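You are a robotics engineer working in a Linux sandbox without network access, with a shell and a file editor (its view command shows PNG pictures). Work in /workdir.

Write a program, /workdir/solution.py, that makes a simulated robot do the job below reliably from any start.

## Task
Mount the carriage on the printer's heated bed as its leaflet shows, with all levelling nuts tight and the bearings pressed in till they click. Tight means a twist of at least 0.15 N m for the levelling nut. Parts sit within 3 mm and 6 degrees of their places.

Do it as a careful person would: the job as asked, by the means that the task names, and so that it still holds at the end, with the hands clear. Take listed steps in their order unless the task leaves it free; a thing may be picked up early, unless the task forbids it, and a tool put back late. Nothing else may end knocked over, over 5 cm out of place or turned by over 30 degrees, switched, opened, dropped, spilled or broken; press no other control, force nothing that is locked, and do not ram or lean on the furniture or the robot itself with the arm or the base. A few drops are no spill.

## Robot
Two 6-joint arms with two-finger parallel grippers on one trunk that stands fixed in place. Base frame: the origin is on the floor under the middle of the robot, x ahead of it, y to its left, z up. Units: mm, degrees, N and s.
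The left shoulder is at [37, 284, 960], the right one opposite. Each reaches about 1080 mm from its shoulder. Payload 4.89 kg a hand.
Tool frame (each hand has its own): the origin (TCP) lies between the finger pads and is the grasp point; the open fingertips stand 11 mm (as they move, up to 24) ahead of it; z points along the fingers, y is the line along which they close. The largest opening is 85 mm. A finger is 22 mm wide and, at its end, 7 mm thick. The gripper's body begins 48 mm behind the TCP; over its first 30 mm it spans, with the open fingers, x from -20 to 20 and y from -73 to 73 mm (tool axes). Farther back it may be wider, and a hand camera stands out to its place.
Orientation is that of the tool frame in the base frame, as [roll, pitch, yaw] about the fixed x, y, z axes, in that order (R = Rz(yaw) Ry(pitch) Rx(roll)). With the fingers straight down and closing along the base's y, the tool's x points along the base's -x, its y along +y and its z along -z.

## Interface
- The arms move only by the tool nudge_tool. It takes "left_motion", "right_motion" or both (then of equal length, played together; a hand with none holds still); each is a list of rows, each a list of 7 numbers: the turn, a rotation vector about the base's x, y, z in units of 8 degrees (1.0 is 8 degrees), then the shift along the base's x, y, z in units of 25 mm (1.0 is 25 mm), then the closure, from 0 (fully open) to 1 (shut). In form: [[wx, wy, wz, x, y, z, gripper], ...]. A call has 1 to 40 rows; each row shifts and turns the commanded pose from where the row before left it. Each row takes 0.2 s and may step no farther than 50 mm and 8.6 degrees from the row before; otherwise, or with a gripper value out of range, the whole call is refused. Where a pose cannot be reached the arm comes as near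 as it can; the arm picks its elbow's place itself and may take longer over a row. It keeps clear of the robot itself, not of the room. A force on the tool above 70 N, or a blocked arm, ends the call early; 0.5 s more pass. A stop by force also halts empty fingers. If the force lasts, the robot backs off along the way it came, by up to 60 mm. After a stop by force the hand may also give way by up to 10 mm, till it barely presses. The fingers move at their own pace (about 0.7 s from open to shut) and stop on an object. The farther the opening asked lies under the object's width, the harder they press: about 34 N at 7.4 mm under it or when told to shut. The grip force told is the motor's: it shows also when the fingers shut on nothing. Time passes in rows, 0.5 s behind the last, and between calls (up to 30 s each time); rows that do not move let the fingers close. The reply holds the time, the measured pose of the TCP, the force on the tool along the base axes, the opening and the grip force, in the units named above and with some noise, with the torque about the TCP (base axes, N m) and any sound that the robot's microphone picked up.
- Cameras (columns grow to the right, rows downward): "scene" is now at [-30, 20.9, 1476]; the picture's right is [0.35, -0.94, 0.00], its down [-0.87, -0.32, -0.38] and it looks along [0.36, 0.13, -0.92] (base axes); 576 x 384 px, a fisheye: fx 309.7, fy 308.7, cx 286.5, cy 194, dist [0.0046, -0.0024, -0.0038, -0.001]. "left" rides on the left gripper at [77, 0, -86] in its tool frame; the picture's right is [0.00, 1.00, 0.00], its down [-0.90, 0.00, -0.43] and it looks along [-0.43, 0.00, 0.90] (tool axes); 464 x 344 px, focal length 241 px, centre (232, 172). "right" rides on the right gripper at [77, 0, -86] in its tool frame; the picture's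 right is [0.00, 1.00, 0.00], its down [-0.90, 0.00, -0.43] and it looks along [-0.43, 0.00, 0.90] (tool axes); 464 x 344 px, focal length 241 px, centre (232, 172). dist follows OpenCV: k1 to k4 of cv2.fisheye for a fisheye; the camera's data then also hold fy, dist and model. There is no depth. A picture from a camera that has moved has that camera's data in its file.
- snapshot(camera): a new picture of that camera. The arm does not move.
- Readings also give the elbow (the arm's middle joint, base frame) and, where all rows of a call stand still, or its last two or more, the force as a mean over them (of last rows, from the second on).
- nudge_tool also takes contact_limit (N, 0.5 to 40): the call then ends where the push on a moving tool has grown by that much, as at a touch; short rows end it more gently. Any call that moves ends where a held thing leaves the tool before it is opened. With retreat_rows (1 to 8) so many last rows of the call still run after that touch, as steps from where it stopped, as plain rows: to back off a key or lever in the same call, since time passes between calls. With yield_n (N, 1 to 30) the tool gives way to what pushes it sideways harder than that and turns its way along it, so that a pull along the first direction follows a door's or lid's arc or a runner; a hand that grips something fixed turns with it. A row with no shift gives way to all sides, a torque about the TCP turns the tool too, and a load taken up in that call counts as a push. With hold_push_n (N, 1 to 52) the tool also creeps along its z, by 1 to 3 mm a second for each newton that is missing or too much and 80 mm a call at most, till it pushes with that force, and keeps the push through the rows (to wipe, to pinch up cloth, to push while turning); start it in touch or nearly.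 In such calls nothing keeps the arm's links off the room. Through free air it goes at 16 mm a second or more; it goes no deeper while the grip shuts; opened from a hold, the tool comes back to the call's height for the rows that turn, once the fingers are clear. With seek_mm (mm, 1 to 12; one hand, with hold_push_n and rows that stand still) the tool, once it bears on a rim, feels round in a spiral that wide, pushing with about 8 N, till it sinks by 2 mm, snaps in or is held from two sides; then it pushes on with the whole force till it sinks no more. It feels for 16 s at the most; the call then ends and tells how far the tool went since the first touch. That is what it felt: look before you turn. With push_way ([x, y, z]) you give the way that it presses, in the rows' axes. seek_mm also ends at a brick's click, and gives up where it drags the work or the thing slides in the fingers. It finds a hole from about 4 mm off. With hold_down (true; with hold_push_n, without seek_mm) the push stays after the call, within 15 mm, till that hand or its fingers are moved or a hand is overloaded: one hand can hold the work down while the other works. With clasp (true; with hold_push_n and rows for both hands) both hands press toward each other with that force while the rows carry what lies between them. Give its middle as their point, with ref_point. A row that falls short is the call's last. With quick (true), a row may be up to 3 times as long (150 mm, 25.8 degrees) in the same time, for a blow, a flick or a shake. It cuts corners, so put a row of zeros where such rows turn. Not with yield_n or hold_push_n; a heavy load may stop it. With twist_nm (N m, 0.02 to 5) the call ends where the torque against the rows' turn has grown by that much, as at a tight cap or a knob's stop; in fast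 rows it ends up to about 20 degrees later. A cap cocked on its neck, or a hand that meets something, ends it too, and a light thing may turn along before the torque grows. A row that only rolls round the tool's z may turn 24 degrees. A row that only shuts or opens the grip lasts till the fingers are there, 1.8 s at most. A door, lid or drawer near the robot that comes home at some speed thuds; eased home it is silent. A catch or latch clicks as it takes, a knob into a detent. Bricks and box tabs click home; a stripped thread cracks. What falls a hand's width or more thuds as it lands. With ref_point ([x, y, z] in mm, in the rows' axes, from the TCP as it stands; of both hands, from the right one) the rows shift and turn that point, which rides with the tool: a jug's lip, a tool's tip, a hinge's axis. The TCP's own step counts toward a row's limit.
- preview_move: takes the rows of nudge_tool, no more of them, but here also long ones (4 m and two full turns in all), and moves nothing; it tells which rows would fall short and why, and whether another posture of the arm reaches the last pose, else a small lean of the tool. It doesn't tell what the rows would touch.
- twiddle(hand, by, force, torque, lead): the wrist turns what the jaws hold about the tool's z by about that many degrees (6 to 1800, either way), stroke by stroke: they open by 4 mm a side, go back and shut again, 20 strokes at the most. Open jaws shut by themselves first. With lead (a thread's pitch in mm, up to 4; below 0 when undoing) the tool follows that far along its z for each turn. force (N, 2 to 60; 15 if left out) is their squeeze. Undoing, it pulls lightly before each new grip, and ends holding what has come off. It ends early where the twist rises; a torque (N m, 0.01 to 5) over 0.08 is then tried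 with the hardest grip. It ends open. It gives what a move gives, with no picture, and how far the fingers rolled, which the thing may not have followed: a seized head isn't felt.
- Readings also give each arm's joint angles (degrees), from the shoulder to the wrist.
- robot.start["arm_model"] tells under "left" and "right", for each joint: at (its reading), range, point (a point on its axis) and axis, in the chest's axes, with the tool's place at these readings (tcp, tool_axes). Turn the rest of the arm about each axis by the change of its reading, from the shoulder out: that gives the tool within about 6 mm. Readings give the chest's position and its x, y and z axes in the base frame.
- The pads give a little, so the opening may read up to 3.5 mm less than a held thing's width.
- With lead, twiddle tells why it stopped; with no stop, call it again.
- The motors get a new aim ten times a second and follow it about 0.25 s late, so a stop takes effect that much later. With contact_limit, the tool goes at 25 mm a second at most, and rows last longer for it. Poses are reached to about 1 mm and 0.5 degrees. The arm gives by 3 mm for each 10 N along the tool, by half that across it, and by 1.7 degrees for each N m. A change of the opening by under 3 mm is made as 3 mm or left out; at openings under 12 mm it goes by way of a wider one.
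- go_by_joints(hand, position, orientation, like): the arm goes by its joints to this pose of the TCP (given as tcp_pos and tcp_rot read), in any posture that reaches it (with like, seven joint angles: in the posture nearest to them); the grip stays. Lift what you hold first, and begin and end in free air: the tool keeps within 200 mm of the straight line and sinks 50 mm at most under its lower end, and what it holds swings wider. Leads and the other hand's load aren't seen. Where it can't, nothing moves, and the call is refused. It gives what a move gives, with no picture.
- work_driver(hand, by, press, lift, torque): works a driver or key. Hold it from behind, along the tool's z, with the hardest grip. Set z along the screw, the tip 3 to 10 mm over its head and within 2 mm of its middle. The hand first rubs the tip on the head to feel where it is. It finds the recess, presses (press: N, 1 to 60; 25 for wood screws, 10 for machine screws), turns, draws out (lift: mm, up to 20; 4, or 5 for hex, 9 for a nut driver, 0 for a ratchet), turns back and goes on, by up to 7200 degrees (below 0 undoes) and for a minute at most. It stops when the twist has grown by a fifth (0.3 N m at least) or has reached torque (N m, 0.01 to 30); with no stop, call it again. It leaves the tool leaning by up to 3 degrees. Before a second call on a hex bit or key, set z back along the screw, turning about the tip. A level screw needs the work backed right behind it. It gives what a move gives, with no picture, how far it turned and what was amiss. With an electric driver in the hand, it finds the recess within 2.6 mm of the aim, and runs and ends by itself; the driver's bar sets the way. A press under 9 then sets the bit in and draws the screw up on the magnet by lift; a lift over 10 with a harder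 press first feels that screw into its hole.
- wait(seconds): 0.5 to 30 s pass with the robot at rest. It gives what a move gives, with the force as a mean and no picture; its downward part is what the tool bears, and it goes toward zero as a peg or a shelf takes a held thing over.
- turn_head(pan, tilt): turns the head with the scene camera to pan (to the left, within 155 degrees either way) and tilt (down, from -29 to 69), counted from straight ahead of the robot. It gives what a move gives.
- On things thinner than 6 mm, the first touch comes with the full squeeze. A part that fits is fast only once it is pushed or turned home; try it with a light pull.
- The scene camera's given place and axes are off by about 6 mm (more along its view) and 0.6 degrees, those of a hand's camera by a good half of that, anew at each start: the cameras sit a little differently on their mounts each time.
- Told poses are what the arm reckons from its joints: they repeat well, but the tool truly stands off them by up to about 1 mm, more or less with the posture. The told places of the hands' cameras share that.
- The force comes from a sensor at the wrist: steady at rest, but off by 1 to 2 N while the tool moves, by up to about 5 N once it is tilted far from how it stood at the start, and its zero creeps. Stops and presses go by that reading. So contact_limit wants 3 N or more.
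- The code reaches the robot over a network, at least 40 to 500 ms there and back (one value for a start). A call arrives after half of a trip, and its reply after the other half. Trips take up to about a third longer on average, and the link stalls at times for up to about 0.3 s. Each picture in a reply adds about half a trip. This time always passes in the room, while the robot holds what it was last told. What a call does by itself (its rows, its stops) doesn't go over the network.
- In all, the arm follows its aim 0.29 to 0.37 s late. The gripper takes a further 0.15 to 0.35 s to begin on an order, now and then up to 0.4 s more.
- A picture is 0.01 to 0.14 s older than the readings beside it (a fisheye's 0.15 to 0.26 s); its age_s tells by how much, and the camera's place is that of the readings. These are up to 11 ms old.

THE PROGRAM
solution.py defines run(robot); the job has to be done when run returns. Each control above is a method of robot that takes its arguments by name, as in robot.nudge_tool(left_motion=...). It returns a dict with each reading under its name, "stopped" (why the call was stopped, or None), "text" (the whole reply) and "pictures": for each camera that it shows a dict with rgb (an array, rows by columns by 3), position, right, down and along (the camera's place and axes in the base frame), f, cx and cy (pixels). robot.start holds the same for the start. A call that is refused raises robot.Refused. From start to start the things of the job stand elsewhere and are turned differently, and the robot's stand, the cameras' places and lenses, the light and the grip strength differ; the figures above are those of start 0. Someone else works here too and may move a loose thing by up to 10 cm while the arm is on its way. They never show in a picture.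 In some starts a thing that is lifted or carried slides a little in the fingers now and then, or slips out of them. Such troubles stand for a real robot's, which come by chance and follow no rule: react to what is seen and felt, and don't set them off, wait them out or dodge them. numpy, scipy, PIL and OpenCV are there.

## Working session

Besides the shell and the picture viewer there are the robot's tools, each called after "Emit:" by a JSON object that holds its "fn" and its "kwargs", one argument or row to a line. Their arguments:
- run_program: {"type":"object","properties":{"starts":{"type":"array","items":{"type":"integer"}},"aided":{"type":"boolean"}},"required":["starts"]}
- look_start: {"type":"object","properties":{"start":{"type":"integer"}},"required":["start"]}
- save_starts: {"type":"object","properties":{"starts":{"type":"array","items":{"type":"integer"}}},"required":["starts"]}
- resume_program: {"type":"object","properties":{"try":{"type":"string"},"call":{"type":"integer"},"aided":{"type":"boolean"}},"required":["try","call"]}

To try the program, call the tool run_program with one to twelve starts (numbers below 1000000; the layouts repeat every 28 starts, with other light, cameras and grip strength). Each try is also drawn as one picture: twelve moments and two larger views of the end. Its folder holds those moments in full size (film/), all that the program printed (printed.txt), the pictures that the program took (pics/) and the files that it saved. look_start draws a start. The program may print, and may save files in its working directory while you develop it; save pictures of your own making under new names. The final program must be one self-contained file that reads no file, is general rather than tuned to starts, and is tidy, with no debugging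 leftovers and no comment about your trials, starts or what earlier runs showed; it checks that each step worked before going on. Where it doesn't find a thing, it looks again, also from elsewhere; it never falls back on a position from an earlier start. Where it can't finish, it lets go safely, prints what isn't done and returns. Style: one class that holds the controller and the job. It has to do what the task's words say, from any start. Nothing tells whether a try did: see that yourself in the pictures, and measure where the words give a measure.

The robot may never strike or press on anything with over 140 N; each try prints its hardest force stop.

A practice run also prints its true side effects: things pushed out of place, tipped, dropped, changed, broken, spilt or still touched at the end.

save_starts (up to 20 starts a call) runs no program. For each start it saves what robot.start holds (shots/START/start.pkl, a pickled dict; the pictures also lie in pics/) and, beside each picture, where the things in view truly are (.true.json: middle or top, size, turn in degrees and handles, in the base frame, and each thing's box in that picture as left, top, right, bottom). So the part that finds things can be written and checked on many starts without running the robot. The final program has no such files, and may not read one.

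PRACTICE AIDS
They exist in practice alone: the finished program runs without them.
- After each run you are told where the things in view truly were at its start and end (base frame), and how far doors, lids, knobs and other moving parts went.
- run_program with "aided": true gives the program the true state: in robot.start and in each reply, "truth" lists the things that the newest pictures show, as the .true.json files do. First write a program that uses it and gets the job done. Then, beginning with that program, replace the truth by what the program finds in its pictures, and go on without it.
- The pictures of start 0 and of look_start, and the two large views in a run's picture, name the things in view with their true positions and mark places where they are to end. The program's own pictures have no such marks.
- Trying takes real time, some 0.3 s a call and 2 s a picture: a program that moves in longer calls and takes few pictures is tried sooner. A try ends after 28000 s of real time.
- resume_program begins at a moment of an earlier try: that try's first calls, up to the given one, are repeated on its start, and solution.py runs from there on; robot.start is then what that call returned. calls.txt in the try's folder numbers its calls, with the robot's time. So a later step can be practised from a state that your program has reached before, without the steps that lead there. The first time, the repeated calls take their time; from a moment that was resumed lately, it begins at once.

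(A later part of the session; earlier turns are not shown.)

Emit:
{"fn": "run_program", "kwargs": {
  "starts": [84,85,86,87,88,89,90,91,92,93,94,95],
  "aided": true
}}

```text
start 84: the program ran to its end; ended at 1341 s after 676 calls; force stops 0; side effects: none; picture: runs/026_start84/film.png
truly, at the start (base frame, mm): heated bed middle [827.0, 11.0, 759.0], turned -87.0 degrees; bed carriage middle [833.0, 268.0, 763.0], turned 4.0 degrees; silicone spacer middle [706.0, -27.0, 749.0], turned -150.0 degrees; silicone spacer middle [638.0, 201.0, 749.0], turned -64.0 degrees; silicone spacer middle [696.0, 113.0, 749.0], turned 33.0 degrees; silicone spacer middle [710.0, -280.0, 749.0], turned 37.0 degrees; levelling nut middle [675.0, -89.0, 747.0], turned 10.0 degrees; linear bearing middle [646.0, -190.0, 747.0], turned 7.0 degrees; levelling nut middle [723.0, -229.0, 747.0], turned 131.0 degrees; linear bearing middle [625.0, -293.0, 747.0], turned 160.0 degrees; levelling nut middle [785.0, -171.0, 747.0], turned 105.0 degrees; linear bearing middle [790.0, -221.0, 747.0], turned 13.0 degrees; levelling nut middle [885.0, -299.0, 747.0], turned 125.0 degrees; linear bearing middle [907.0, -132.0, 747.0], turned -88.0 degrees; red lead middle [680.0, -417.0, 742.0]; blue lead middle [770.0, -417.0, 742.0]
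truly, at the end (base frame, mm): heated bed middle [817.0, 3.0, 759.0], turned -87.0 degrees; bed carriage middle [818.0, 2.0, 774.0], turned -87.0 degrees; silicone spacer middle [880.0, 86.0, 754.0], turned 103.0 degrees; silicone spacer middle [748.0, 80.0, 754.0], turned -54.0 degrees; levelling nut middle [887.0, -74.0, 774.0], turned 91.0 degrees; linear bearing middle [851.0, -23.0, 775.0], turned -87.0 degrees; levelling nut middle [879.0, 86.0, 774.0], turned 25.0 degrees; linear bearing middle [785.0, 28.0, 775.0], turned 93.0 degrees; levelling nut middle [748.0, 79.0, 774.0], turned 57.0 degrees; linear bearing middle [787.0, -26.0, 775.0], turned 93.0 degrees; levelling nut middle [755.0, -80.0, 774.0], turned -124.0 degrees; linear bearing middle [848.0, 31.0, 775.0], turned -88.0 degrees; red lead middle [680.0, -417.0, 742.0]; red plug middle [657.0, -532.0, 746.0], turned -180.0 degrees
t503 Looking again: the nut slid in the fingers
t1048 Looking again: stopped in row 7 (left hand): the held thing left the tool; the commanded pose is now the measured one
The carriage is mounted.
PULL-12,-8 Rs Ls Ls Rs Lc Rn 0.22 Rn~0 Ln ! Ln 0.23 Rn 0.24 Rn 0.24 0.24 0.23 0.23 0.25 Lb ! Rb Rb Lb Rb~5 Rb sim 1341 real 2557

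start 85: the program ran to its end; ended at 1161 s after 631 calls; force stops 0; side effects: none; picture: runs/026_start85/film.png
truly, at the start (base frame, mm): heated bed middle [742.0, -27.0, 759.0], turned -90.0 degrees; bed carriage middle [851.0, 265.0, 763.0], turned -65.0 degrees; silicone spacer middle [939.0, -22.0, 749.0], turned -166.0 degrees; silicone spacer middle [674.0, 227.0, 749.0], turned -54.0 degrees; silicone spacer middle [624.0, -85.0, 749.0], turned 23.0 degrees; silicone spacer middle [676.0, 129.0, 749.0], turned -35.0 degrees; levelling nut middle [647.0, -185.0, 747.0], turned -168.0 degrees; linear bearing middle [788.0, -210.0, 747.0], turned 40.0 degrees; levelling nut middle [714.0, -298.0, 747.0], turned 107.0 degrees; linear bearing middle [632.0, -268.0, 747.0], turned 25.0 degrees; levelling nut middle [727.0, -234.0, 747.0], turned 38.0 degrees; linear bearing middle [942.0, -89.0, 747.0], turned -111.0 degrees; levelling nut middle [962.0, -279.0, 747.0], turned 108.0 degrees; linear bearing middle [929.0, 45.0, 747.0], turned 136.0 degrees; red lead middle [680.0, -417.0, 742.0]; blue lead middle [770.0, -417.0, 742.0]
truly, at the end (base frame, mm): heated bed middle [744.0, -27.0, 759.0], turned -90.0 degrees; bed carriage middle [744.0, -27.0, 774.0], turned -90.0 degrees; silicone spacer middle [678.0, 53.0, 754.0], turned -42.0 degrees; silicone spacer middle [810.0, -106.0, 754.0], turned 134.0 degrees; silicone spacer middle [677.0, -107.0, 754.0], turned -72.0 degrees; levelling nut middle [810.0, -107.0, 774.0], turned -131.0 degrees; linear bearing middle [712.0, -54.0, 775.0], turned 90.0 degrees; levelling nut middle [678.0, 53.0, 774.0], turned 103.0 degrees; linear bearing middle [712.0, 0.0, 775.0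], turned 90.0 degrees; levelling nut middle [678.0, -107.0, 774.0], turned 107.0 degrees; linear bearing middle [776.0, -54.0, 775.0], turned -91.0 degrees; levelling nut middle [810.0, 53.0, 774.0], turned -56.0 degrees; linear bearing middle [776.0, 0.0, 775.0], turned -90.0 degrees; red lead middle [680.0, -417.0, 742.0]; red plug middle [657.0, -532.0, 746.0], turned -180.0 degrees
The carriage is mounted.
Rs Ls Rs Rs~15 Rs Lc Rn 0.26 Rn 0.24 Rn 0.25 Rn 0.21 0.28 0.28 0.29 0.26 Lb Rb Rb~10 Rb Lb~10 Lb sim 1161 real 2118

start 86: the program ran to its end; ended at 1193 s after 582 calls; force stops 0; side effects: none; picture: runs/026_start86/film.png
truly, at the start (base frame, mm): heated bed middle [832.0, -26.0, 759.0], turned 91.0 degrees; bed carriage middle [815.0, 216.0, 763.0], turned -6.0 degrees; silicone spacer middle [713.0, 14.0, 749.0], turned 91.0 degrees; silicone spacer middle [639.0, 60.0, 749.0], turned -17.0 degrees; silicone spacer middle [710.0, -111.0, 749.0], turned 34.0 degrees; silicone spacer middle [657.0, 200.0, 749.0], turned -94.0 degrees; levelling nut middle [720.0, -207.0, 747.0], turned 116.0 degrees; linear bearing middle [736.0, -329.0, 747.0], turned 32.0 degrees; levelling nut middle [653.0, -216.0, 747.0], turned 43.0 degrees; linear bearing middle [720.0, -288.0, 747.0], turned -91.0 degrees; levelling nut middle [965.0, -336.0, 747.0], turned 36.0 degrees; linear bearing middle [641.0, -11.0, 747.0], turned -134.0 degrees; levelling nut middle [662.0, -156.0, 747.0], turned -87.0 degrees; linear bearing middle [788.0, -226.0, 747.0], turned -12.0 degrees; red lead middle [680.0, -467.0, 742.0]; red plug middle [657.0, -582.0, 746.0], turned -180.0 degrees
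truly, at the end (base frame, mm): heated bed middle [818.0, -12.0, 759.0], turned 91.0 degrees; bed carriage middle [819.0, -12.0, 774.0], turned -90.0 degrees; silicone spacer middle [752.0, 68.0, 754.0], turned -116.0 degrees; levelling nut middle [752.0, 67.0, 774.0], turned 60.0 degrees; linear bearing middle [851.0, -39.0, 775.0], turned 90.0 degrees; levelling nut middle [884.0, 69.0, 774.0], turned -72.0 degrees; linear bearing middle [786.0, 15.0, 775.0], turned -90.0 degrees; levelling nut middle [753.0, -93.0, 774.0], turned 49.0 degrees; linear bearing middle [787.0, -39.0, 775.0], turned -90.0 degrees; linear bearing middle [850.0, 15.0, 775.0], turned 90.0 degrees; red lead middle [680.0, -467.0, 742.0]; red plug middle [657.0, -582.0, 746.0], turned -180.0 degrees
t169 Looking again: the fingers did not close on the spacer
The carriage is mounted.
Ls~0 PULL-12,12 Rs ! Rs Ls Ls Ls Lc Rn 0.25 Ln 0.25 Rn 0.24 Rn 0.25 0.23 0.24 0.25 0.27 Rb Rb Lb Rb sim 1193 real 2181

start 87: the program ran to its end; ended at 1262 s after 622 calls; force stops 0; side effects: none; picture: runs/026_start87/film.png
truly, at the start (base frame, mm): heated bed middle [825.0, -23.0, 759.0], turned -90.0 degrees; bed carriage middle [756.0, 254.0, 763.0], turned 12.0 degrees; silicone spacer middle [737.0, 117.0, 749.0], turned -146.0 degrees; silicone spacer middle [690.0, 68.0, 749.0], turned -93.0 degrees; silicone spacer middle [637.0, 44.0, 749.0], turned 56.0 degrees; silicone spacer middle [676.0, -178.0, 749.0], turned -17.0 degrees; levelling nut middle [765.0, -269.0, 747.0], turned -111.0 degrees; linear bearing middle [974.0, -220.0, 747.0], turned 142.0 degrees; levelling nut middle [645.0, -303.0, 747.0], turned -93.0 degrees; linear bearing middle [804.0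, -321.0, 747.0], turned 49.0 degrees; levelling nut middle [669.0, -93.0, 747.0], turned -32.0 degrees; levelling nut middle [722.0, -192.0, 747.0], turned -9.0 degrees; linear bearing middle [695.0, -260.0, 747.0], turned -87.0 degrees; red lead middle [680.0, -417.0, 742.0]; red plug middle [657.0, -532.0, 746.0], turned -180.0 degrees; red plug middle [703.0, -532.0, 746.0], turned 180.0 degrees
truly, at the end (base frame, mm): heated bed middle [821.0, -13.0, 759.0], turned -91.0 degrees; bed carriage middle [821.0, -13.0, 774.0], turned -91.0 degrees; silicone spacer middle [756.0, 68.0, 754.0], turned -159.0 degrees; levelling nut middle [886.0, -94.0, 774.0], turned -21.0 degrees; levelling nut middle [754.0, -93.0, 774.0], turned -55.0 degrees; linear bearing middle [853.0, 13.0, 775.0], turned -90.0 degrees; levelling nut middle [887.0, 66.0, 774.0], turned -171.0 degrees; linear bearing middle [789.0, 14.0, 775.0], turned 88.0 degrees; levelling nut middle [755.0, 67.0, 774.0], turned -66.0 degrees; red lead middle [680.0, -417.0, 742.0]; red plug middle [657.0, -532.0, 746.0], turned -180.0 degrees
t1148 Looking again: there is no bearing where one was seen
The carriage is mounted.
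PULL-8,8 Rs Ls Ls Ls Lc Rn 0.29 Ln 0.23 Ln 0.24 Rn 0.27 0.27 0.26 0.25 0.32 Rb Rb Rb~10 Rb Rb~15 ! Rb sim 1262 real 2285

start 88: the program ran to its end; ended at 1348 s after 662 calls; force stops 0; side effects: none; picture: runs/026_start88/film.png
truly, at the start (base frame, mm): heated bed middle [864.0, 65.0, 759.0], turned -87.0 degrees; bed carriage middle [822.0, 314.0, 763.0], turned 3.0 degrees; silicone spacer middle [738.0, 78.0, 749.0], turned 78.0 degrees; silicone spacer middle [615.0, 294.0, 749.0], turned 129.0 degrees; silicone spacer middle [700.0, 292.0, 749.0], turned -108.0 degrees; silicone spacer middle [664.0, 365.0, 749.0], turned -29.0 degrees; levelling nut middle [755.0, -102.0, 747.0], turned 119.0 degrees; linear bearing middle [760.0, -217.0, 747.0], turned 27.0 degrees; levelling nut middle [970.0, -135.0, 747.0], turned 13.0 degrees; linear bearing middle [726.0, -16.0, 747.0], turned -179.0 degrees; levelling nut middle [662.0, -249.0, 747.0], turned -77.0 degrees; linear bearing middle [956.0, -76.0, 747.0], turned -113.0 degrees; levelling nut middle [682.0, 46.0, 747.0], turned 12.0 degrees; linear bearing middle [702.0, -156.0, 747.0], turned -133.0 degrees; red lead middle [680.0, -367.0, 742.0]; blue lead middle [770.0, -367.0, 742.0]
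truly, at the end (base frame, mm): heated bed middle [801.0, 41.0, 759.0], turned -88.0 degrees; bed carriage middle [801.0, 41.0, 774.0], turned -88.0 degrees; silicone spacer middle [869.0, -37.0, 754.0], turned -173.0 degrees; silicone spacer middle [737.0, -41.0, 754.0], turned -61.0 degrees; levelling nut middle [732.0, 119.0, 774.0], turned 91.0 degrees; linear bearing middle [768.0, 67.0, 775.0], turned 92.0 degrees; levelling nut middle [737.0, -41.0, 774.0], turned 8.0 degrees; levelling nut middle [869.0, -36.0, 774.0], turned 52.0 degrees; linear bearing middle [834.0, 15.0, 775.0], turned -88.0 degrees; levelling nut middle [864.0, 124.0, 774.0], turned -150.0 degrees; linear bearing middle [832.0, 69.0, 775.0], turned -88.0 degrees; red plug middle [657.0, -482.0, 746.0], turned -180.0 degrees; red lead middle [680.0, -367.0, 742.0]; yellow plug middle [657.0, -577.0, 746.0], turned 0.0 degrees; red plug middle [703.0, -482.0, 746.0], turned 180.0 degrees
t293 Looking again: the spacer slid in the fingers
The carriage is mounted.
Rs~0 Lb~0 PULL-64,-24 Rs Ls Ls ! Ls Ls Lc Rn 0.24 Ln 0.23 Rn 0.26 Rn~10 Ln 0.25 0.24 0.25 0.33 0.33 Lb Rb Rb Rb~15 Rb sim 1348 real 2538

start 89: the program ran to its end; ended at 1384 s after 698 calls; force stops 0; side effects: none; picture: runs/026_start89/film.png
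truly, at the start (base frame, mm): heated bed middle [711.0, 16.0, 759.0], turned -54.0 degrees; bed carriage middle [521.0, 183.0, 763.0], turned 47.0 degrees; silicone spacer middle [660.0, -153.0, 749.0], turned -172.0 degrees; silicone spacer middle [557.0, -33.0, 749.0], turned 152.0 degrees; silicone spacer middle [459.0, 45.0, 749.0], turned 47.0 degrees; silicone spacer middle [500.0, -12.0, 749.0], turned -30.0 degrees; levelling nut middle [747.0, -192.0, 747.0], turned -128.0 degrees; linear bearing middle [811.0, -168.0, 747.0], turned -171.0 degrees; levelling nut middle [823.0, -289.0, 747.0], turned 165.0 degrees; linear bearing middle [919.0, -4.0, 747.0], turned 16.0 degrees; levelling nut middle [708.0, -247.0, 747.0], turned 131.0 degrees; linear bearing middle [994.0, -18.0, 747.0], turned 24.0 degrees; levelling nut middle [594.0, -119.0, 747.0], turned -110.0 degrees; linear bearing middle [1023.0, -118.0, 747.0], turned -41.0 degrees; printer bed leaflet middle [882.0, 246.0, 873.0], turned -51.0 degrees
truly, at the end (base frame, mm): heated bed middle [710.0, 16.0, 759.0], turned -54.0 degrees; bed carriage middle [710.0, 16.0, 774.0], turned -54.0 degrees; silicone spacer middle [609.0, 41.0, 754.0], turned 169.0 degrees; silicone spacer middle [704.0, -88.0, 754.0], turned 153.0 degrees; silicone spacer middle [810.0, -10.0, 754.0], turned 99.0 degrees; levelling nut middle [810.0, -10.0, 774.0], turned -17.0 degrees; linear bearing middle [668.0, 19.0, 775.0], turned -55.0 degrees; levelling nut middle [716.0, 119.0, 774.0], turned 8.0 degrees; linear bearing middle [720.0, 56.0, 775.0], turned -54.0 degrees; levelling nut middle [704.0, -88.0, 774.0], turned -178.0 degrees; linear bearing middle [700.0, -25.0, 775.0], turned 126.0 degrees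; levelling nut middle [610.0, 41.0, 774.0], turned -175.0 degrees; linear bearing middle [752.0, 13.0, 775.0], turned -54.0 degrees; carriage rest middle [521.0, 183.0, 746.0], turned 47.0 degrees
t1067 Looking again: the fingers did not close on the bearing
The carriage is mounted.
Ls Ls Rs Ls Rc Rn 0.25 Rn 0.24 Rn 0.29 Rn 0.24 0.28 0.25 0.26 0.25 Rb Rb~10 Lb ! Rb~30 Rb Rb~25 Rb Lb sim 1384 real 2525

start 90: the program ran to its end; ended at 1299 s after 594 calls; force stops 0; side effects: none; picture: runs/026_start90/film.png
truly, at the start (base frame, mm): heated bed middle [805.0, -44.0, 759.0], turned -89.0 degrees; bed carriage middle [926.0, 169.0, 763.0], turned -12.0 degrees; silicone spacer middle [682.0, 71.0, 749.0], turned 103.0 degrees; silicone spacer middle [759.0, 144.0, 749.0], turned 142.0 degrees; silicone spacer middle [762.0, 88.0, 749.0], turned 107.0 degrees; silicone spacer middle [638.0, -29.0, 749.0], turned 171.0 degrees; levelling nut middle [934.0, -182.0, 747.0], turned -20.0 degrees; linear bearing middle [959.0, 37.0, 747.0], turned -166.0 degrees; levelling nut middle [964.0, -354.0, 747.0], turned 28.0 degrees; linear bearing middle [694.0, -222.0, 747.0], turned 136.0 degrees; levelling nut middle [728.0, -309.0, 747.0], turned 112.0 degrees; linear bearing middle [940.0, -284.0, 747.0], turned -127.0 degrees; levelling nut middle [623.0, -116.0, 747.0], turned 157.0 degrees; linear bearing middle [638.0, -347.0, 747.0], turned -93.0 degrees; red lead middle [680.0, -467.0, 742.0]; blue lead middle [770.0, -467.0, 742.0]
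truly, at the end (base frame, mm): heated bed middle [807.0, -44.0, 759.0], turned -89.0 degrees; bed carriage middle [807.0, -44.0, 774.0], turned -89.0 degrees; silicone spacer middle [874.0, -123.0, 754.0], turned -154.0 degrees; silicone spacer middle [740.0, 35.0, 754.0], turned 77.0 degrees; levelling nut middle [740.0, 35.0, 774.0], turned -103.0 degrees; linear bearing middle [839.0, -16.0, 775.0], turned 89.0 degrees; levelling nut middle [742.0, -125.0, 774.0], turned 53.0 degrees; linear bearing middle [775.0, -17.0, 775.0], turned 91.0 degrees; levelling nut middle [872.0, 37.0, 774.0], turned -4.0 degrees; linear bearing middle [775.0, -71.0, 775.0], turned -90.0 degrees; levelling nut middle [874.0, -123.0, 774.0], turned -126.0 degrees; linear bearing middle [839.0, -70.0, 775.0], turned -90.0 degrees; red lead middle [680.0, -467.0, 742.0]; red plug middle [657.0, -582.0, 746.0], turned -180.0 degrees
t110 Looking again: the fingers did not close on the spacer
The carriage is mounted.
Rs ! Rs Ls Ls Ls Lc Rn 0.22 Rn~0 Ln 0.25 Rn 0.21 Rn 0.25 0.24 0.24 0.26 0.26 Rb Rb Rb Lb~20 Lb sim 1299 real 2268

start 91: the program ran to its end; ended at 1216 s after 613 calls; force stops 0; side effects: none; picture: runs/026_start91/film.png
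truly, at the start (base frame, mm): heated bed middle [796.0, -1.0, 759.0], turned -91.0 degrees; bed carriage middle [865.0, 259.0, 763.0], turned 16.0 degrees; silicone spacer middle [656.0, 71.0, 749.0], turned -57.0 degrees; silicone spacer middle [945.0, 122.0, 749.0], turned 173.0 degrees; silicone spacer middle [670.0, -77.0, 749.0], turned 15.0 degrees; silicone spacer middle [638.0, -175.0, 749.0], turned 78.0 degrees; levelling nut middle [778.0, -203.0, 747.0], turned 94.0 degrees; linear bearing middle [930.0, -202.0, 747.0], turned -159.0 degrees; levelling nut middle [708.0, -162.0, 747.0], turned -122.0 degrees; linear bearing middle [785.0, -150.0, 747.0], turned -148.0 degrees; levelling nut middle [762.0, -272.0, 747.0], turned 148.0 degrees; linear bearing middle [640.0, -16.0, 747.0], turned 158.0 degrees; levelling nut middle [660.0, -267.0, 747.0], turned 68.0 degrees; linear bearing middle [955.0, 18.0, 747.0], turned -27.0 degrees; red lead middle [680.0, -417.0, 742.0]; blue lead middle [770.0, -417.0, 742.0]
truly, at the end (base frame, mm): heated bed middle [796.0, -1.0, 759.0], turned -92.0 degrees; bed carriage middle [795.0, -1.0, 774.0], turned -92.0 degrees; silicone spacer middle [860.0, -83.0, 754.0], turned 41.0 degrees; silicone spacer middle [728.0, -79.0, 754.0], turned -128.0 degrees; silicone spacer middle [732.0, 81.0, 754.0], turned -17.0 degrees; levelling nut middle [728.0, -79.0, 774.0], turned 163.0 degrees; linear bearing middle [827.0, -29.0, 775.0], turned -92.0 degrees; levelling nut middle [864.0, 77.0, 774.0], turned 101.0 degrees; linear bearing middle [763.0, -27.0, 775.0], turned -91.0 degrees; levelling nut middle [732.0, 81.0, 774.0], turned 62.0 degrees; linear bearing middle [764.0, 27.0, 775.0], turned 88.0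 degrees; levelling nut middle [860.0, -83.0, 774.0], turned 161.0 degrees; linear bearing middle [828.0, 25.0, 775.0], turned -91.0 degrees; red lead middle [680.0, -417.0, 742.0]; red plug middle [657.0, -532.0, 746.0], turned -180.0 degrees
t476 Looking again: the fingers did not close on the nut
The carriage is mounted.
Rs Ls Rs Ls~10 Ls Lc Rn 0.22 Ln ! Ln 0.24 Rn 0.25 Rn 0.29 0.24 0.27 0.31 0.27 Rb Rb Rb Lb~20 Lb sim 1216 real 2208

start 92: the program ran to its end; ended at 1515 s after 877 calls; force stops 0; side effects: hb bearing3 is still touched; picture: runs/026_start92/film.png
truly, at the start (base frame, mm): heated bed middle [640.0, -67.0, 759.0], turned -45.0 degrees; bed carriage middle [493.0, 83.0, 763.0], turned 40.0 degrees; levelling nut middle [550.0, -194.0, 747.0], turned 61.0 degrees; linear bearing middle [767.0, -2.0, 747.0], turned -85.0 degrees; levelling nut middle [712.0, -272.0, 747.0], turned 164.0 degrees; linear bearing middle [623.0, -235.0, 747.0], turned -125.0 degrees; levelling nut middle [727.0, -352.0, 747.0], turned 73.0 degrees; linear bearing middle [649.0, -290.0, 747.0], turned -72.0 degrees; levelling nut middle [940.0, -129.0, 747.0], turned 116.0 degrees; linear bearing middle [494.0, -116.0, 747.0], turned -27.0 degrees; printer bed leaflet middle [793.0, 182.0, 873.0], turned -52.0 degrees
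truly, at the end (base frame, mm): heated bed middle [640.0, -66.0, 759.0], turned -45.0 degrees; bed carriage middle [641.0, -67.0, 774.0], turned -45.0 degrees; silicone spacer middle [650.0, -169.0, 754.0], turned -23.0 degrees; silicone spacer middle [537.0, -56.0, 754.0], turned -140.0 degrees; silicone spacer middle [631.0, 37.0, 754.0], turned 42.0 degrees; levelling nut middle [537.0, -56.0, 774.0], turned 17.0 degrees; linear bearing middle [768.0, -1.0, 747.0], turned -85.0 degrees; levelling nut middle [743.0, -77.0, 774.0], turned -85.0 degrees; linear bearing middle [637.0, -108.0, 775.0], turned -45.0 degrees; levelling nut middle [650.0, -170.0, 774.0], turned 82.0 degrees; linear bearing middle [683.0, -64.0, 818.0], turned 134.0 degrees; levelling nut middle [631.0, 37.0, 774.0], turned -13.0 degrees; linear bearing middle [599.0, -70.0, 775.0], turned -46.0 degrees; bearing rack middle [824.0, -173.0, 743.0], turned -45.0 degrees; carriage rest middle [493.0, 83.0, 746.0], turned 41.0 degrees; printer bed leaflet middle [793.0, 182.0, 873.0], turned -52.0 degrees
t176 Looking again: the spacer slid in the fingers
t960 Looking again: the bearing does not go onto its place
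t1096 Looking again: the carriage is not where it was
t1157 Looking again: the carriage is not where it was
t1218 Looking again: the carriage is not where it was
t1277 Looking again: the carriage is not where it was
t1337 Looking again: the carriage is not where it was
t1397 Looking again: the carriage is not where it was
t1455 Looking again: the carriage is not where it was
t1515 , 20, 0, 5, 0, 0))
  File "solution.py", line 849, in locate_carriage
    raise RuntimeError("the carriage is not where it was")
RuntimeError: the carriage is not where it was

During handling of the above exception, another exception occurred:

Traceback (most recent call last):
  File "solution.py", line 1342, in run
    try: j.work()
         ~~~~~~^^
  File "solution.py", line 1256, in work
    self.step()
    ~~~~~~~~~^^
  File "solution.py", line 1338, in step
    if s.n > MOST: raise KeyError(str(e))
                   ^^^^^^^^^^^^^^^^^^^^^^
KeyError: 'the carriage is not where it was'

Ls Rs Ls ! Ls Ls Rc Rn 0.24 Rn 0.29 Rn 0.27 Rn~5 Rn 0.25 0.24 0.27 0.27 0.25 Rb ! Rb Lb Rb ! Rb ! Rb ! Rb ! Rb ! Rb ! Rb ! Rb ! sim 1515 real 2695

start 93: the program ran to its end; ended at 1389 s after 629 calls; force stops 0; side effects: hb spacer4 is still touched; picture: runs/026_start93/film.png
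truly, at the start (base frame, mm): heated bed middle [812.0, -46.0, 759.0], turned -90.0 degrees; bed carriage middle [786.0, 166.0, 763.0], turned -90.0 degrees; silicone spacer middle [665.0, 80.0, 749.0], turned -74.0 degrees; silicone spacer middle [941.0, -23.0, 749.0], turned -122.0 degrees; silicone spacer middle [642.0, -194.0, 749.0], turned -166.0 degrees; silicone spacer middle [676.0, 186.0, 749.0], turned -7.0 degrees; levelling nut middle [649.0, -92.0, 747.0], turned -50.0 degrees; linear bearing middle [931.0, -344.0, 747.0], turned 55.0 degrees; levelling nut middle [758.0, -271.0, 747.0], turned -104.0 degrees; linear bearing middle [736.0, -186.0, 747.0], turned -160.0 degrees; levelling nut middle [665.0, -268.0, 747.0], turned -165.0 degrees; linear bearing middle [953.0, -94.0, 747.0], turned 110.0 degrees; levelling nut middle [969.0, -249.0, 747.0], turned -30.0 degrees; linear bearing middle [735.0, -333.0, 747.0], turned 30.0 degrees; carriage rest middle [815.0, 170.0, 746.0], turned -2.0 degrees; red lead middle [680.0, -467.0, 742.0]
truly, at the end (base frame, mm): heated bed middle [801.0, -54.0, 759.0], turned -91.0 degrees; bed carriage middle [786.0, 166.0, 763.0], turned -90.0 degrees; silicone spacer middle [867.0, -135.0, 754.0], turned 105.0 degrees; silicone spacer middle [736.0, 27.0, 754.0], turned 175.0 degrees; silicone spacer middle [868.0, 26.0, 754.0], turned 174.0 degrees; silicone spacer middle [729.0, -133.0, 819.0], turned 139.0 degrees; levelling nut middle [649.0, -92.0, 747.0], turned -50.0 degrees; linear bearing middle [931.0, -344.0, 747.0], turned 55.0 degrees; levelling nut middle [758.0, -271.0, 747.0], turned -104.0 degrees; linear bearing middle [736.0, -186.0, 747.0], turned -160.0 degrees; levelling nut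 middle [665.0, -268.0, 747.0], turned -165.0 degrees; linear bearing middle [953.0, -94.0, 747.0], turned 110.0 degrees; levelling nut middle [969.0, -249.0, 747.0], turned -30.0 degrees; linear bearing middle [735.0, -333.0, 747.0], turned 30.0 degrees; bearing rack middle [860.0, -255.0, 743.0], turned -90.0 degrees; carriage rest middle [815.0, 170.0, 746.0], turned -2.0 degrees
Looking again: the fingers did not meet the bed
Looking again: the fingers did not meet the bed
t307 Looking again: stopped in row 4 (left hand): the held thing left the tool; the commanded pose is now the measured one
t500 Looking again: the spacer does not go onto its place
t664 Looking again: the spacer does not go onto its place
t736 Looking again: the spacer slid in the fingers
While setting the part down: stopped in row 2 (left hand): the held thing left the tool; the commanded pose is now the measured one
t869 Looking again: the spacer does not go onto its place
t995 Looking again: the spacer does not go onto its place
t1120 Looking again: the spacer does not go onto its place
t1244 Looking again: the spacer does not go onto its place
t1315 Looking again: the spacer slid in the fingers
t1388  ~~~~~~~~~~~~~~~^^^^^^
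  File "solution.py", line 1054, in check_hold
    raise RuntimeError(f"the {held.kind} slid in the fingers")
RuntimeError: the spacer slid in the fingers

During handling of the above exception, another exception occurred:

Traceback (most recent call last):
  File "solution.py", line 1342, in run
    try: j.work()
         ~~~~~~^^
  File "solution.py", line 1256, in work
    self.step()
    ~~~~~~~~~^^
  File "solution.py", line 1338, in step
    if s.n > MOST: raise KeyError(str(e))
                   ^^^^^^^^^^^^^^^^^^^^^^
KeyError: 'the spacer slid in the fingers'

Rs Ls Ls ! Rs~15 Rs Ls ! Ls~5 Ls ! Ls ! Ls ! Ls ! Ls ! Ls ! Ls ! Ls ! sim 1388 real 2443

start 94: the program ran to its end; ended at 1368 s after 613 calls; force stops 0; side effects: none; picture: runs/026_start94/film.png
truly, at the start (base frame, mm): heated bed middle [804.0, 45.0, 759.0], turned -93.0 degrees; bed carriage middle [801.0, 282.0, 763.0], turned -9.0 degrees; silicone spacer middle [628.0, 268.0, 749.0], turned -92.0 degrees; silicone spacer middle [644.0, 25.0, 749.0], turned -54.0 degrees; silicone spacer middle [670.0, 194.0, 749.0], turned -70.0 degrees; silicone spacer middle [932.0, 38.0, 749.0], turned -13.0 degrees; levelling nut middle [719.0, -222.0, 747.0], turned 48.0 degrees; linear bearing middle [943.0, 147.0, 747.0], turned -144.0 degrees; levelling nut middle [656.0, -90.0, 747.0], turned -170.0 degrees; linear bearing middle [770.0, -168.0, 747.0], turned -53.0 degrees; levelling nut middle [1003.0, -130.0, 747.0], turned -44.0 degrees; linear bearing middle [958.0, -48.0, 747.0], turned 82.0 degrees; levelling nut middle [943.0, -266.0, 747.0], turned -123.0 degrees; linear bearing middle [764.0, -119.0, 747.0], turned 50.0 degrees; red lead middle [680.0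, -367.0, 742.0]; red plug middle [657.0, -482.0, 746.0], turned -180.0 degrees
truly, at the end (base frame, mm): heated bed middle [804.0, 45.0, 759.0], turned -93.0 degrees; bed carriage middle [804.0, 45.0, 774.0], turned -93.0 degrees; silicone spacer middle [743.0, 128.0, 754.0], turned -106.0 degrees; silicone spacer middle [734.0, -31.0, 754.0], turned 4.0 degrees; levelling nut middle [866.0, -39.0, 774.0], turned 138.0 degrees; linear bearing middle [770.0, 20.0, 775.0], turned -93.0 degrees; levelling nut middle [875.0, 121.0, 774.0], turned 100.0 degrees; linear bearing middle [773.0, 74.0, 775.0], turned -93.0 degrees; levelling nut middle [734.0, -31.0, 774.0], turned -34.0 degrees; levelling nut middle [743.0, 128.0, 774.0], turned 60.0 degrees; linear bearing middle [837.0, 70.0, 775.0], turned 87.0 degrees; red plug middle [657.0, -482.0, 746.0], turned -180.0 degrees; red lead middle [680.0, -367.0, 742.0]; yellow plug middle [657.0, -577.0, 746.0], turned 0.0 degrees; red plug middle [703.0, -482.0, 746.0], turned 180.0 degrees
The carriage is mounted.
Rs Ls Ls Ls~10 Rs Lc Rn 0.27 Ln 0.24 Rn 0.25 Rn~20 Rn 0.25 0.24 0.25 0.25 0.24 Lb Rb Lb~5 Lb Rb~20 Rb sim 1368 real 2544

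start 95: the program ran to its end; ended at 1133 s after 643 calls; force stops 0; side effects: hb nut1 is still touched; picture: runs/026_start95/film.png
truly, at the start (base frame, mm): heated bed middle [804.0, 99.0, 759.0], turned -88.0 degrees; bed carriage middle [875.0, 323.0, 763.0], turned -23.0 degrees; silicone spacer middle [627.0, 253.0, 749.0], turned 115.0 degrees; silicone spacer middle [684.0, 285.0, 749.0], turned -31.0 degrees; silicone spacer middle [667.0, 140.0, 749.0], turned -132.0 degrees; silicone spacer middle [631.0, 92.0, 749.0], turned 135.0 degrees; levelling nut middle [953.0, 50.0, 747.0], turned -132.0 degrees; linear bearing middle [656.0, -65.0, 747.0], turned -44.0 degrees; levelling nut middle [968.0, -106.0, 747.0], turned -41.0 degrees; linear bearing middle [713.0, -111.0, 747.0], turned 163.0 degrees; levelling nut middle [656.0, 38.0, 747.0], turned 13.0 degrees; linear bearing middle [801.0, -220.0, 747.0], turned -27.0 degrees; levelling nut middle [714.0, -174.0, 747.0], turned 27.0 degrees; linear bearing middle [861.0, -192.0, 747.0], turned -3.0 degrees; red lead middle [680.0, -317.0, 742.0]; red plug middle [657.0, -432.0, 746.0], turned -180.0 degrees
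truly, at the end (base frame, mm): heated bed middle [796.0, 109.0, 759.0], turned -90.0 degrees; bed carriage middle [796.0, 109.0, 774.0], turned -90.0 degrees; silicone spacer middle [863.0, 29.0, 754.0], turned -70.0 degrees; silicone spacer middle [730.0, 28.0, 754.0], turned 74.0 degrees; silicone spacer middle [729.0, 188.0, 754.0], turned 136.0 degrees; levelling nut middle [730.0, 188.0, 819.0], turned -35.0 degrees; linear bearing middle [656.0, -65.0, 747.0], turned -44.0 degrees; levelling nut middle [968.0, -106.0, 747.0], turned -41.0 degrees; levelling nut middle [861.0, 189.0, 774.0], turned -120.0 degrees; linear bearing middle [801.0, -220.0, 747.0], turned -27.0 degrees; levelling nut middle [862.0, 29.0, 774.0], turned 144.0 degrees; linear bearing middle [861.0, -192.0, 747.0], turned -3.0 degrees; carriage rest middle [875.0, 323.0, 746.0], turned -23.0 degrees; bearing rack middle [860.0, -105.0, 743.0], turned -90.0 degrees; printer bed leaflet middle [1110.0, 92.0, 873.0], turned -89.0 degrees; red plug middle [657.0, -432.0, 746.0], turned -180.0 degrees
t610 Looking again: stopped in row 4 (left hand): the held thing left the tool; the commanded pose is now the measured one
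t659 Looking again: the nut slid in the fingers
t718 Looking again: the nut slid in the fingers
t777 Looking again: the nut slid in the fingers
t836 Looking again: the nut slid in the fingers
t895 Looking again: the nut slid in the fingers
t954 Looking again: the nut slid in the fingers
t1014 Looking again: the nut slid in the fingers
t1074 Looking again: the nut slid in the fingers
t1133 w)
    ~~~~~~~~~~~~~~~^^^^^^
  File "solution.py", line 1054, in check_hold
    raise RuntimeError(f"the {held.kind} slid in the fingers")
RuntimeError: the nut slid in the fingers

During handling of the above exception, another exception occurred:

Traceback (most recent call last):
  File "solution.py", line 1342, in run
    try: j.work()
         ~~~~~~^^
  File "solution.py", line 1256, in work
    self.step()
    ~~~~~~~~~^^
  File "solution.py", line 1338, in step
    if s.n > MOST: raise KeyError(str(e))
                   ^^^^^^^^^^^^^^^^^^^^^^
KeyError: 'the nut slid in the fingers'

Ls PULL-8,8 Ls Ls Ls Lc Ln 0.23 Ln 0.27 Ln~15 Ln ! Ln ! Ln ! Ln ! Ln ! Ln ! Ln ! Ln ! Ln ! Ln ! sim 1133 real 1923
```

```bash
cd /workdir
awk '$1>=590 && $1<=665' runs/026_start95/dev.txt | cut -c1-260
```

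```text
592   . feel<set_down<move_aside l 9 {'contact_limit': 4.0} [772.2, -37.7, 768.3] [-180.0, 15.3, 124.9] w 34.0 F [-1.0, -0.2, 0.6] T [0.03, -0.09, 0.03] stopped in row 9 (left hand): the force on the tool changed by as much as was asked; the commanded pose now
593   . set_fingers<release<set_down l 2  [772.2, -37.7, 768.4] [-180.0, 15.3, 124.9] w 47.9 F [-0.6, -0.5, -0.2] T [0.05, -0.05, 0.02]  
594   . move<rise<release l 4  [771.7, -37.6, 839.1] [-180.0, 15.2, 124.9] w 47.5 F [-0.1, -0.2, -0.2] T [0.02, 0.0, 0.01]  
594 TAKE Ln [774.3 -40.7 748.6] y-40.1 l[-0.2 -0.2] cost 1
597   . cross<travel<inspect l 3  [832.0, 29.3, 843.2] [-179.8, 0.2, 140.0] w 47.9 F [-0.7, 0.1, 0.6] T [-0.01, -0.11, -0.03]  
598 LOOK 42 inspect<take<fit_next
600   . cross<travel<inspect l 5  [716.1, -109.0, 842.3] [-180.0, 0.2, 140.0] w 47.5 F [-1.0, 0.4, 0.4] T [-0.07, -0.12, -0.02]  
601 LOOK 43 inspect<take<fit_next
601   search nut [773.7 -40.  748.6] y-40.1 l[-0.2 -0.2] 0.91
601   search nut [773.5 -40.2 748.6] y-40.1 l[-0.2 -0.2] 0.98
601   fit fit_part<inspect<take from [773.7 -40.2 748.3] to [773.9 -40.5 747.4] y-40.1 l[-0.2 -0.2] share 0.95 hits 68
601   fit fit_part<inspect<take from [773.9 -40.5 748.5] to [773.9 -40.5 748.5] y-40.1 l[-0.2 -0.2] share 0.82 hits 59
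601 INSPECTED nut [773.9 -40.5 748.5] y-40.1 l[-0.2 -0.2] TRUE d[-0.1  0.5] z[740.0, 754.0] y-173.0 t0
603   . cross<travel<take l 3  [773.6, -40.6, 839.3] [-179.8, 0.2, 139.9] w 47.9 F [-0.7, 0.1, 0.1] T [-0.03, -0.1, -0.03]  
604   . settle<take<fit_next l 4  [773.5, -40.5, 795.1] [179.8, 0.5, 140.0] w 47.9 F [-0.5, 0.3, 0.7] T [-0.04, -0.05, -0.02]  
604 SETTLED [773.7 -40.3 795.5] err [-0.2 -0.2]
607   . feel<take<fit_next l 8 {'contact_limit': 5} [773.9, -40.4, 767.5] [179.9, 0.5, 140.0] w 47.5 F [-0.9, 0.4, 0.6] T [-0.07, -0.12, -0.01]  
609   . set_fingers<take<fit_next l 2  [773.9, -40.5, 767.7] [179.8, 0.5, 140.0] w 33.3 F [-0.5, 0.4, 0.8] T [-0.06, -0.07, 0.0]  
610   . move<rise<cross l 4  [773.6, -40.8, 835.1] [179.8, 0.7, 140.0] w 26.4 F [-0.6, -0.1, 0.0] T [0.02, -0.03, -0.03] stopped in row 4 (left hand): the held thing left the tool; the commanded pose is now the measured one 
610 TROUBLE stopped in row 4 (left hand): the held thing left the tool; the commanded pose is now the measured one
612   . move_together<survey l 6  [773.6, -40.9, 1049.4] [179.8, 0.5, 140.0] w 85.1 F [-1.0, 0.0, 0.1] T [-0.03, -0.11, -0.02]  
612   . move_together<survey r 6  [379.9, -400.2, 1049.7] [-179.8, 0.0, -179.8] w 85.1 F [-0.9, -0.1, -0.7] T [0.04, -0.11, 0.0]  
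616   . move_together<survey l 12  [820.6, 200.7, 1088.8] [179.9, 0.2, 180.0] w 85.1 F [-0.5, -0.1, 0.3] T [0.01, -0.06, -0.02]  
616   . move_together<survey r 12  [820.6, -200.7, 1090.1] [-179.8, 0.0, -179.8] w 85.1 F [-1.6, -0.4, -0.4] T [0.07, -0.2, 0.0]  
617 LOOK 44 survey
619 LOOK 45 survey
621   . move_together<survey l 5  [621.2, 230.1, 1088.8] [180.0, -0.1, 179.9] w 85.1 F [-1.0, 0.0, 0.2] T [0.0, -0.13, -0.02]  
621   . move_together<survey r 5  [620.5, -229.6, 1087.8] [179.7, 0.2, 179.7] w 85.1 F [-1.0, -0.2, 0.2] T [0.05, -0.12, -0.01]  
622 LOOK 46 survey
624 LOOK 47 survey
626   . move_together<survey l 6  [399.3, 229.9, 1089.9] [-180.0, 0.1, 179.9] w 85.1 F [-1.1, 0.1, 0.9] T [-0.03, -0.1, -0.01]  
626   . move_together<survey r 6  [399.7, -229.4, 1090.2] [-179.9, 0.1, -179.8] w 85.1 F [-1.4, 0.0, 0.1] T [0.01, -0.16, -0.02]  
627 LOOK 48 survey
629 LOOK 49 survey
629 THINGS bed [797.5 108.6 744.5] y90.4 l[0. 0.] n[736 -12] n[ 967 -103] b[658 -64] b[ 714 -108] b[ 804 -220] b[ 864 -188]
629 TAKE Ln [736.  -11.6 748.5] y0.0 l[0. 0.] cost 14
636   . cross<park<travel r 5  [378.9, -400.1, 1040.3] [180.0, 0.0, 179.8] w 85.1 F [-0.9, 0.2, 0.0] T [-0.01, -0.11, -0.01]  
639   . cross<travel<inspect l 14  [826.0, -12.1, 843.3] [-179.6, 0.0, 90.0] w 48.5 F [-0.8, -0.1, 0.2] T [-0.02, -0.11, -0.05]  
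640 LOOK 50 inspect<take<fit_next
643   . cross<travel<inspect l 5  [645.6, -12.0, 842.6] [180.0, -0.3, 90.1] w 48.5 F [-0.6, -0.1, 0.2] T [0.02, -0.07, -0.02]  
644 LOOK 51 inspect<take<fit_next
644   search nut [740.2 -10.7 748.5] y0.0 l[0. 0.] 0.86
644   search nut [736.6 -10.7 748.5] y0.0 l[0. 0.] 0.96
644   fit fit_part<inspect<take from [738.4 -12.1 745. ] to [738.4 -12.2 743.7] y0.0 l[0. 0.] share 0.82 hits 59
644   fit fit_part<inspect<take from [738.4 -12.2 748.5] to [738.1 -12.2 748.5] y0.0 l[0. 0.] share 0.44 hits 32
644 INSPECTED nut [738.1 -12.2 748.5] y0.0 l[0. 0.] TRUE d[ 0.1 -0.2] z[740.0, 754.0] y-84.0 t180
646   . cross<travel<take l 3  [738.0, -12.0, 840.3] [-179.9, 0.1, 90.1] w 48.5 F [-1.2, 0.3, 0.1] T [-0.08, -0.18, -0.03]  
648   . settle<take<fit_next l 4  [738.4, -13.1, 795.3] [179.9, 0.2, 89.6] w 48.5 F [-1.0, -0.1, 0.6] T [0.01, -0.12, -0.01]  
649   . settle<take<fit_next l 3  [738.7, -12.1, 795.6] [179.9, 0.2, 90.1] w 48.5 F [-0.8, 0.2, 0.6] T [-0.02, -0.1, -0.02]  
649 SETTLED [738.1 -12.2 795.5] err [0.6 0.1]
651   . feel<take<fit_next l 9 {'contact_limit': 5} [738.2, -12.1, 767.7] [179.9, 0.2, 90.1] w 48.5 F [-0.7, 0.0, 0.5] T [-0.01, -0.1, -0.02]  
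654   . set_fingers<take<fit_next l 2  [738.2, -12.1, 767.9] [179.9, -0.3, 90.1] w 33.7 F [-1.0, 0.0, 0.3] T [-0.02, -0.13, -0.02]  
655   . move<rise<cross l 4  [737.9, -11.7, 838.5] [179.9, -0.3, 90.1] w 33.7 F [-0.5, -0.1, -0.3] T [0.01, -0.09, -0.03]  
658   . cross<travel<aim l 6  [731.2, 186.7, 840.4] [-179.9, 0.1, 130.2] w 33.7 F [-1.0, 0.0, -0.1] T [-0.01, -0.13, -0.02]  
659 LOOK 52 aim<put_on<fit_next
659   fit check_hold<aim<put_on from [731.2 186.4 821. ] to [728.9 192.  821. ] y40.1 l[-0.1  0. ] share 0.36 hits 10
659 TROUBLE the nut slid in the fingers
662   . cross<travel<set_down l 6  [738.1, -10.9, 839.9] [179.9, -0.1, 90.7] w 33.7 F [-1.1, -0.1, 0.0] T [-0.01, -0.14, -0.02]  
663   . move<set_down<let_go l 2  [738.0, -11.9, 803.1] [179.9, -0.6, 90.0] w 33.7 F [-0.9, -0.1, 0.6] T [0.02, -0.11, -0.02]  
665   . feel<set_down<let_go l 7 {'contact_limit': 4.0} [738.5, -12.1, 775.8] [179.8, -0.6, 90.0] w 33.7 F [-0.9, -0.2, 0.6] T [0.01, -0.13, -0.02]  
```

View /workdir/runs/026_start95/film.png

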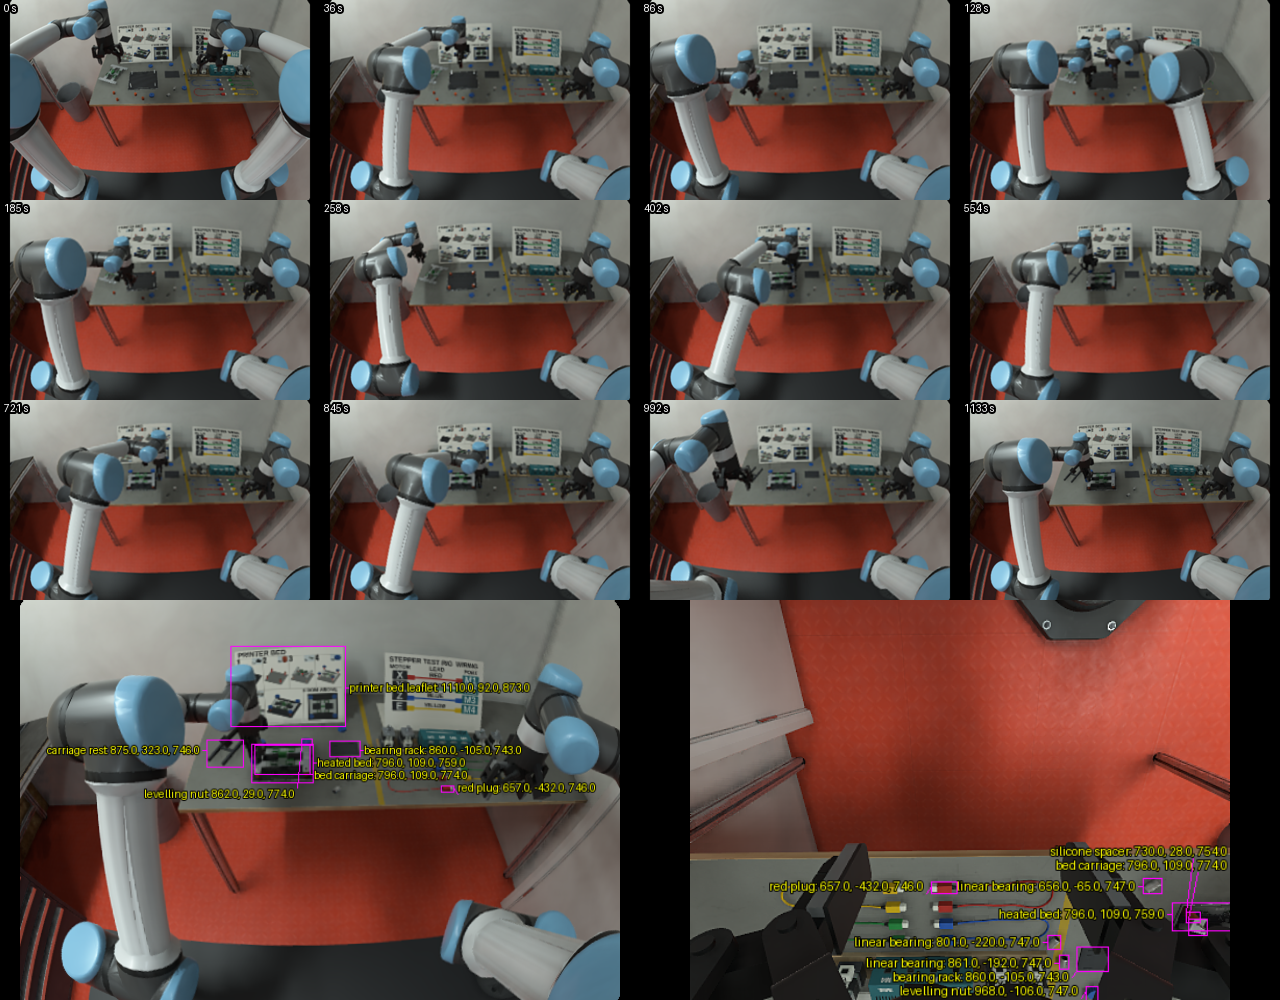

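```bash
cd /workdir; awk '$1<=125' runs/026_start93/dev.txt | grep -v "^[0-9]*   \. move_tog" | cut -c1-220 | head -60
```

```text
6 LOOK 0 survey
8 LOOK 1 survey
13 LOOK 2 survey
15 LOOK 3 survey
19 LOOK 4 survey
21 LOOK 5 survey
24   . cross<park<travel l 5  [378.8, 400.7, 1039.7] [-179.8, 0.0, 180.0] w 85.0 F [0.2, 0.4, -0.3] T [-0.06, 0.02, 0.02]  
29   . cross<travel<touch_bed r 12  [802.3, -9.2, 886.1] [179.9, 0.1, -160.1] w 0.0 F [0.3, -0.7, 1.1] T [0.07, 0.05, -0.01]  
33   . feel<touch_bed<survey r 13 {'contact_limit': 4.0} [802.5, -8.9, 824.7] [179.9, 0.1, -160.1] w 0.0 F [0.2, -0.2, 0.5] T [0.03, 0.03, 0.0]  
38   . feel<touch_bed<survey r 21 {'contact_limit': 4.0} [802.4, -9.0, 795.0] [179.9, 0.1, -160.1] w 0.0 F [0.3, -0.2, 0.8] T [0.01, 0.06, 0.0]  
40   . set_fingers<release<let_go r 2  [802.3, -8.9, 795.0] [179.9, 0.1, -160.1] w 8.2 F [0.4, -0.1, 1.0] T [0.0, 0.06, 0.01]  
42   . move<rise<release r 3  [802.1, -9.0, 839.5] [179.9, 0.1, -160.1] w 8.2 F [-0.2, -0.3, 0.6] T [0.04, -0.01, -0.03]  
50 LOOK 6 survey
52 LOOK 7 survey
56 LOOK 8 survey
58 LOOK 9 survey
62 LOOK 10 survey
64 LOOK 11 survey
68   . cross<park<travel l 5  [378.9, 399.7, 1040.1] [-179.8, 0.0, -180.0] w 85.0 F [0.6, 0.0, 0.0] T [-0.01, 0.08, 0.0]  
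71   . cross<travel<touch_bed r 12  [801.7, -8.7, 884.4] [179.9, 0.1, -159.9] w 0.0 F [0.0, -0.5, -0.1] T [0.05, 0.0, -0.02]  
74   . feel<touch_bed<survey r 12 {'contact_limit': 4.0} [802.8, -8.4, 825.3] [179.9, 0.3, -160.0] w 0.0 F [0.0, -0.2, 0.8] T [0.02, 0.01, -0.01]  
80   . feel<touch_bed<survey r 21 {'contact_limit': 4.0} [802.7, -8.2, 793.8] [179.9, 0.3, -160.0] w 0.0 F [-0.1, -0.7, 1.3] T [0.08, 0.0, 0.0]  
82   . set_fingers<release<let_go r 2  [802.7, -8.2, 793.9] [179.9, 0.3, -160.0] w 8.2 F [0.0, -0.6, 0.9] T [0.08, 0.0, 0.0]  
83   . move<rise<release r 3  [802.3, -8.4, 839.5] [179.9, 0.3, -160.0] w 8.2 F [0.2, -0.4, 0.8] T [0.03, 0.03, -0.03]  
91 LOOK 12 survey
93 LOOK 13 survey
98 LOOK 14 survey
100 LOOK 15 survey
105 LOOK 16 survey
107 LOOK 17 survey
110   . cross<park<travel l 5  [380.0, 399.5, 1039.6] [-179.8, 0.0, 180.0] w 85.0 F [0.3, -0.3, 0.4] T [0.06, 0.05, 0.0]  
115   . cross<travel<touch_bed r 13  [816.1, -47.6, 846.5] [-179.8, 0.1, -163.0] w 0.0 F [0.0, -0.7, -0.1] T [0.07, 0.0, -0.02]  
118   . feel<touch_bed<survey r 13 {'contact_limit': 4.0} [815.9, -47.5, 785.4] [-179.8, 0.1, -163.0] w 0.0 F [-0.6, -0.1, 0.8] T [-0.01, -0.08, -0.01]  
122   . feel<touch_bed<survey r 21 {'contact_limit': 4.0} [815.7, -47.6, 768.9] [-179.8, 0.0, -163.0] w 0.0 F [-0.2, -0.2, 1.1] T [0.03, -0.04, -0.01] stopped in row 14 (right hand): the force on the tool changed by as m
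124   . move<rise<touch_bed r 4  [815.2, -47.9, 840.0] [-179.8, 0.1, -163.0] w 0.0 F [-0.5, -0.2, 0.4] T [0.0, -0.07, -0.03]  
```

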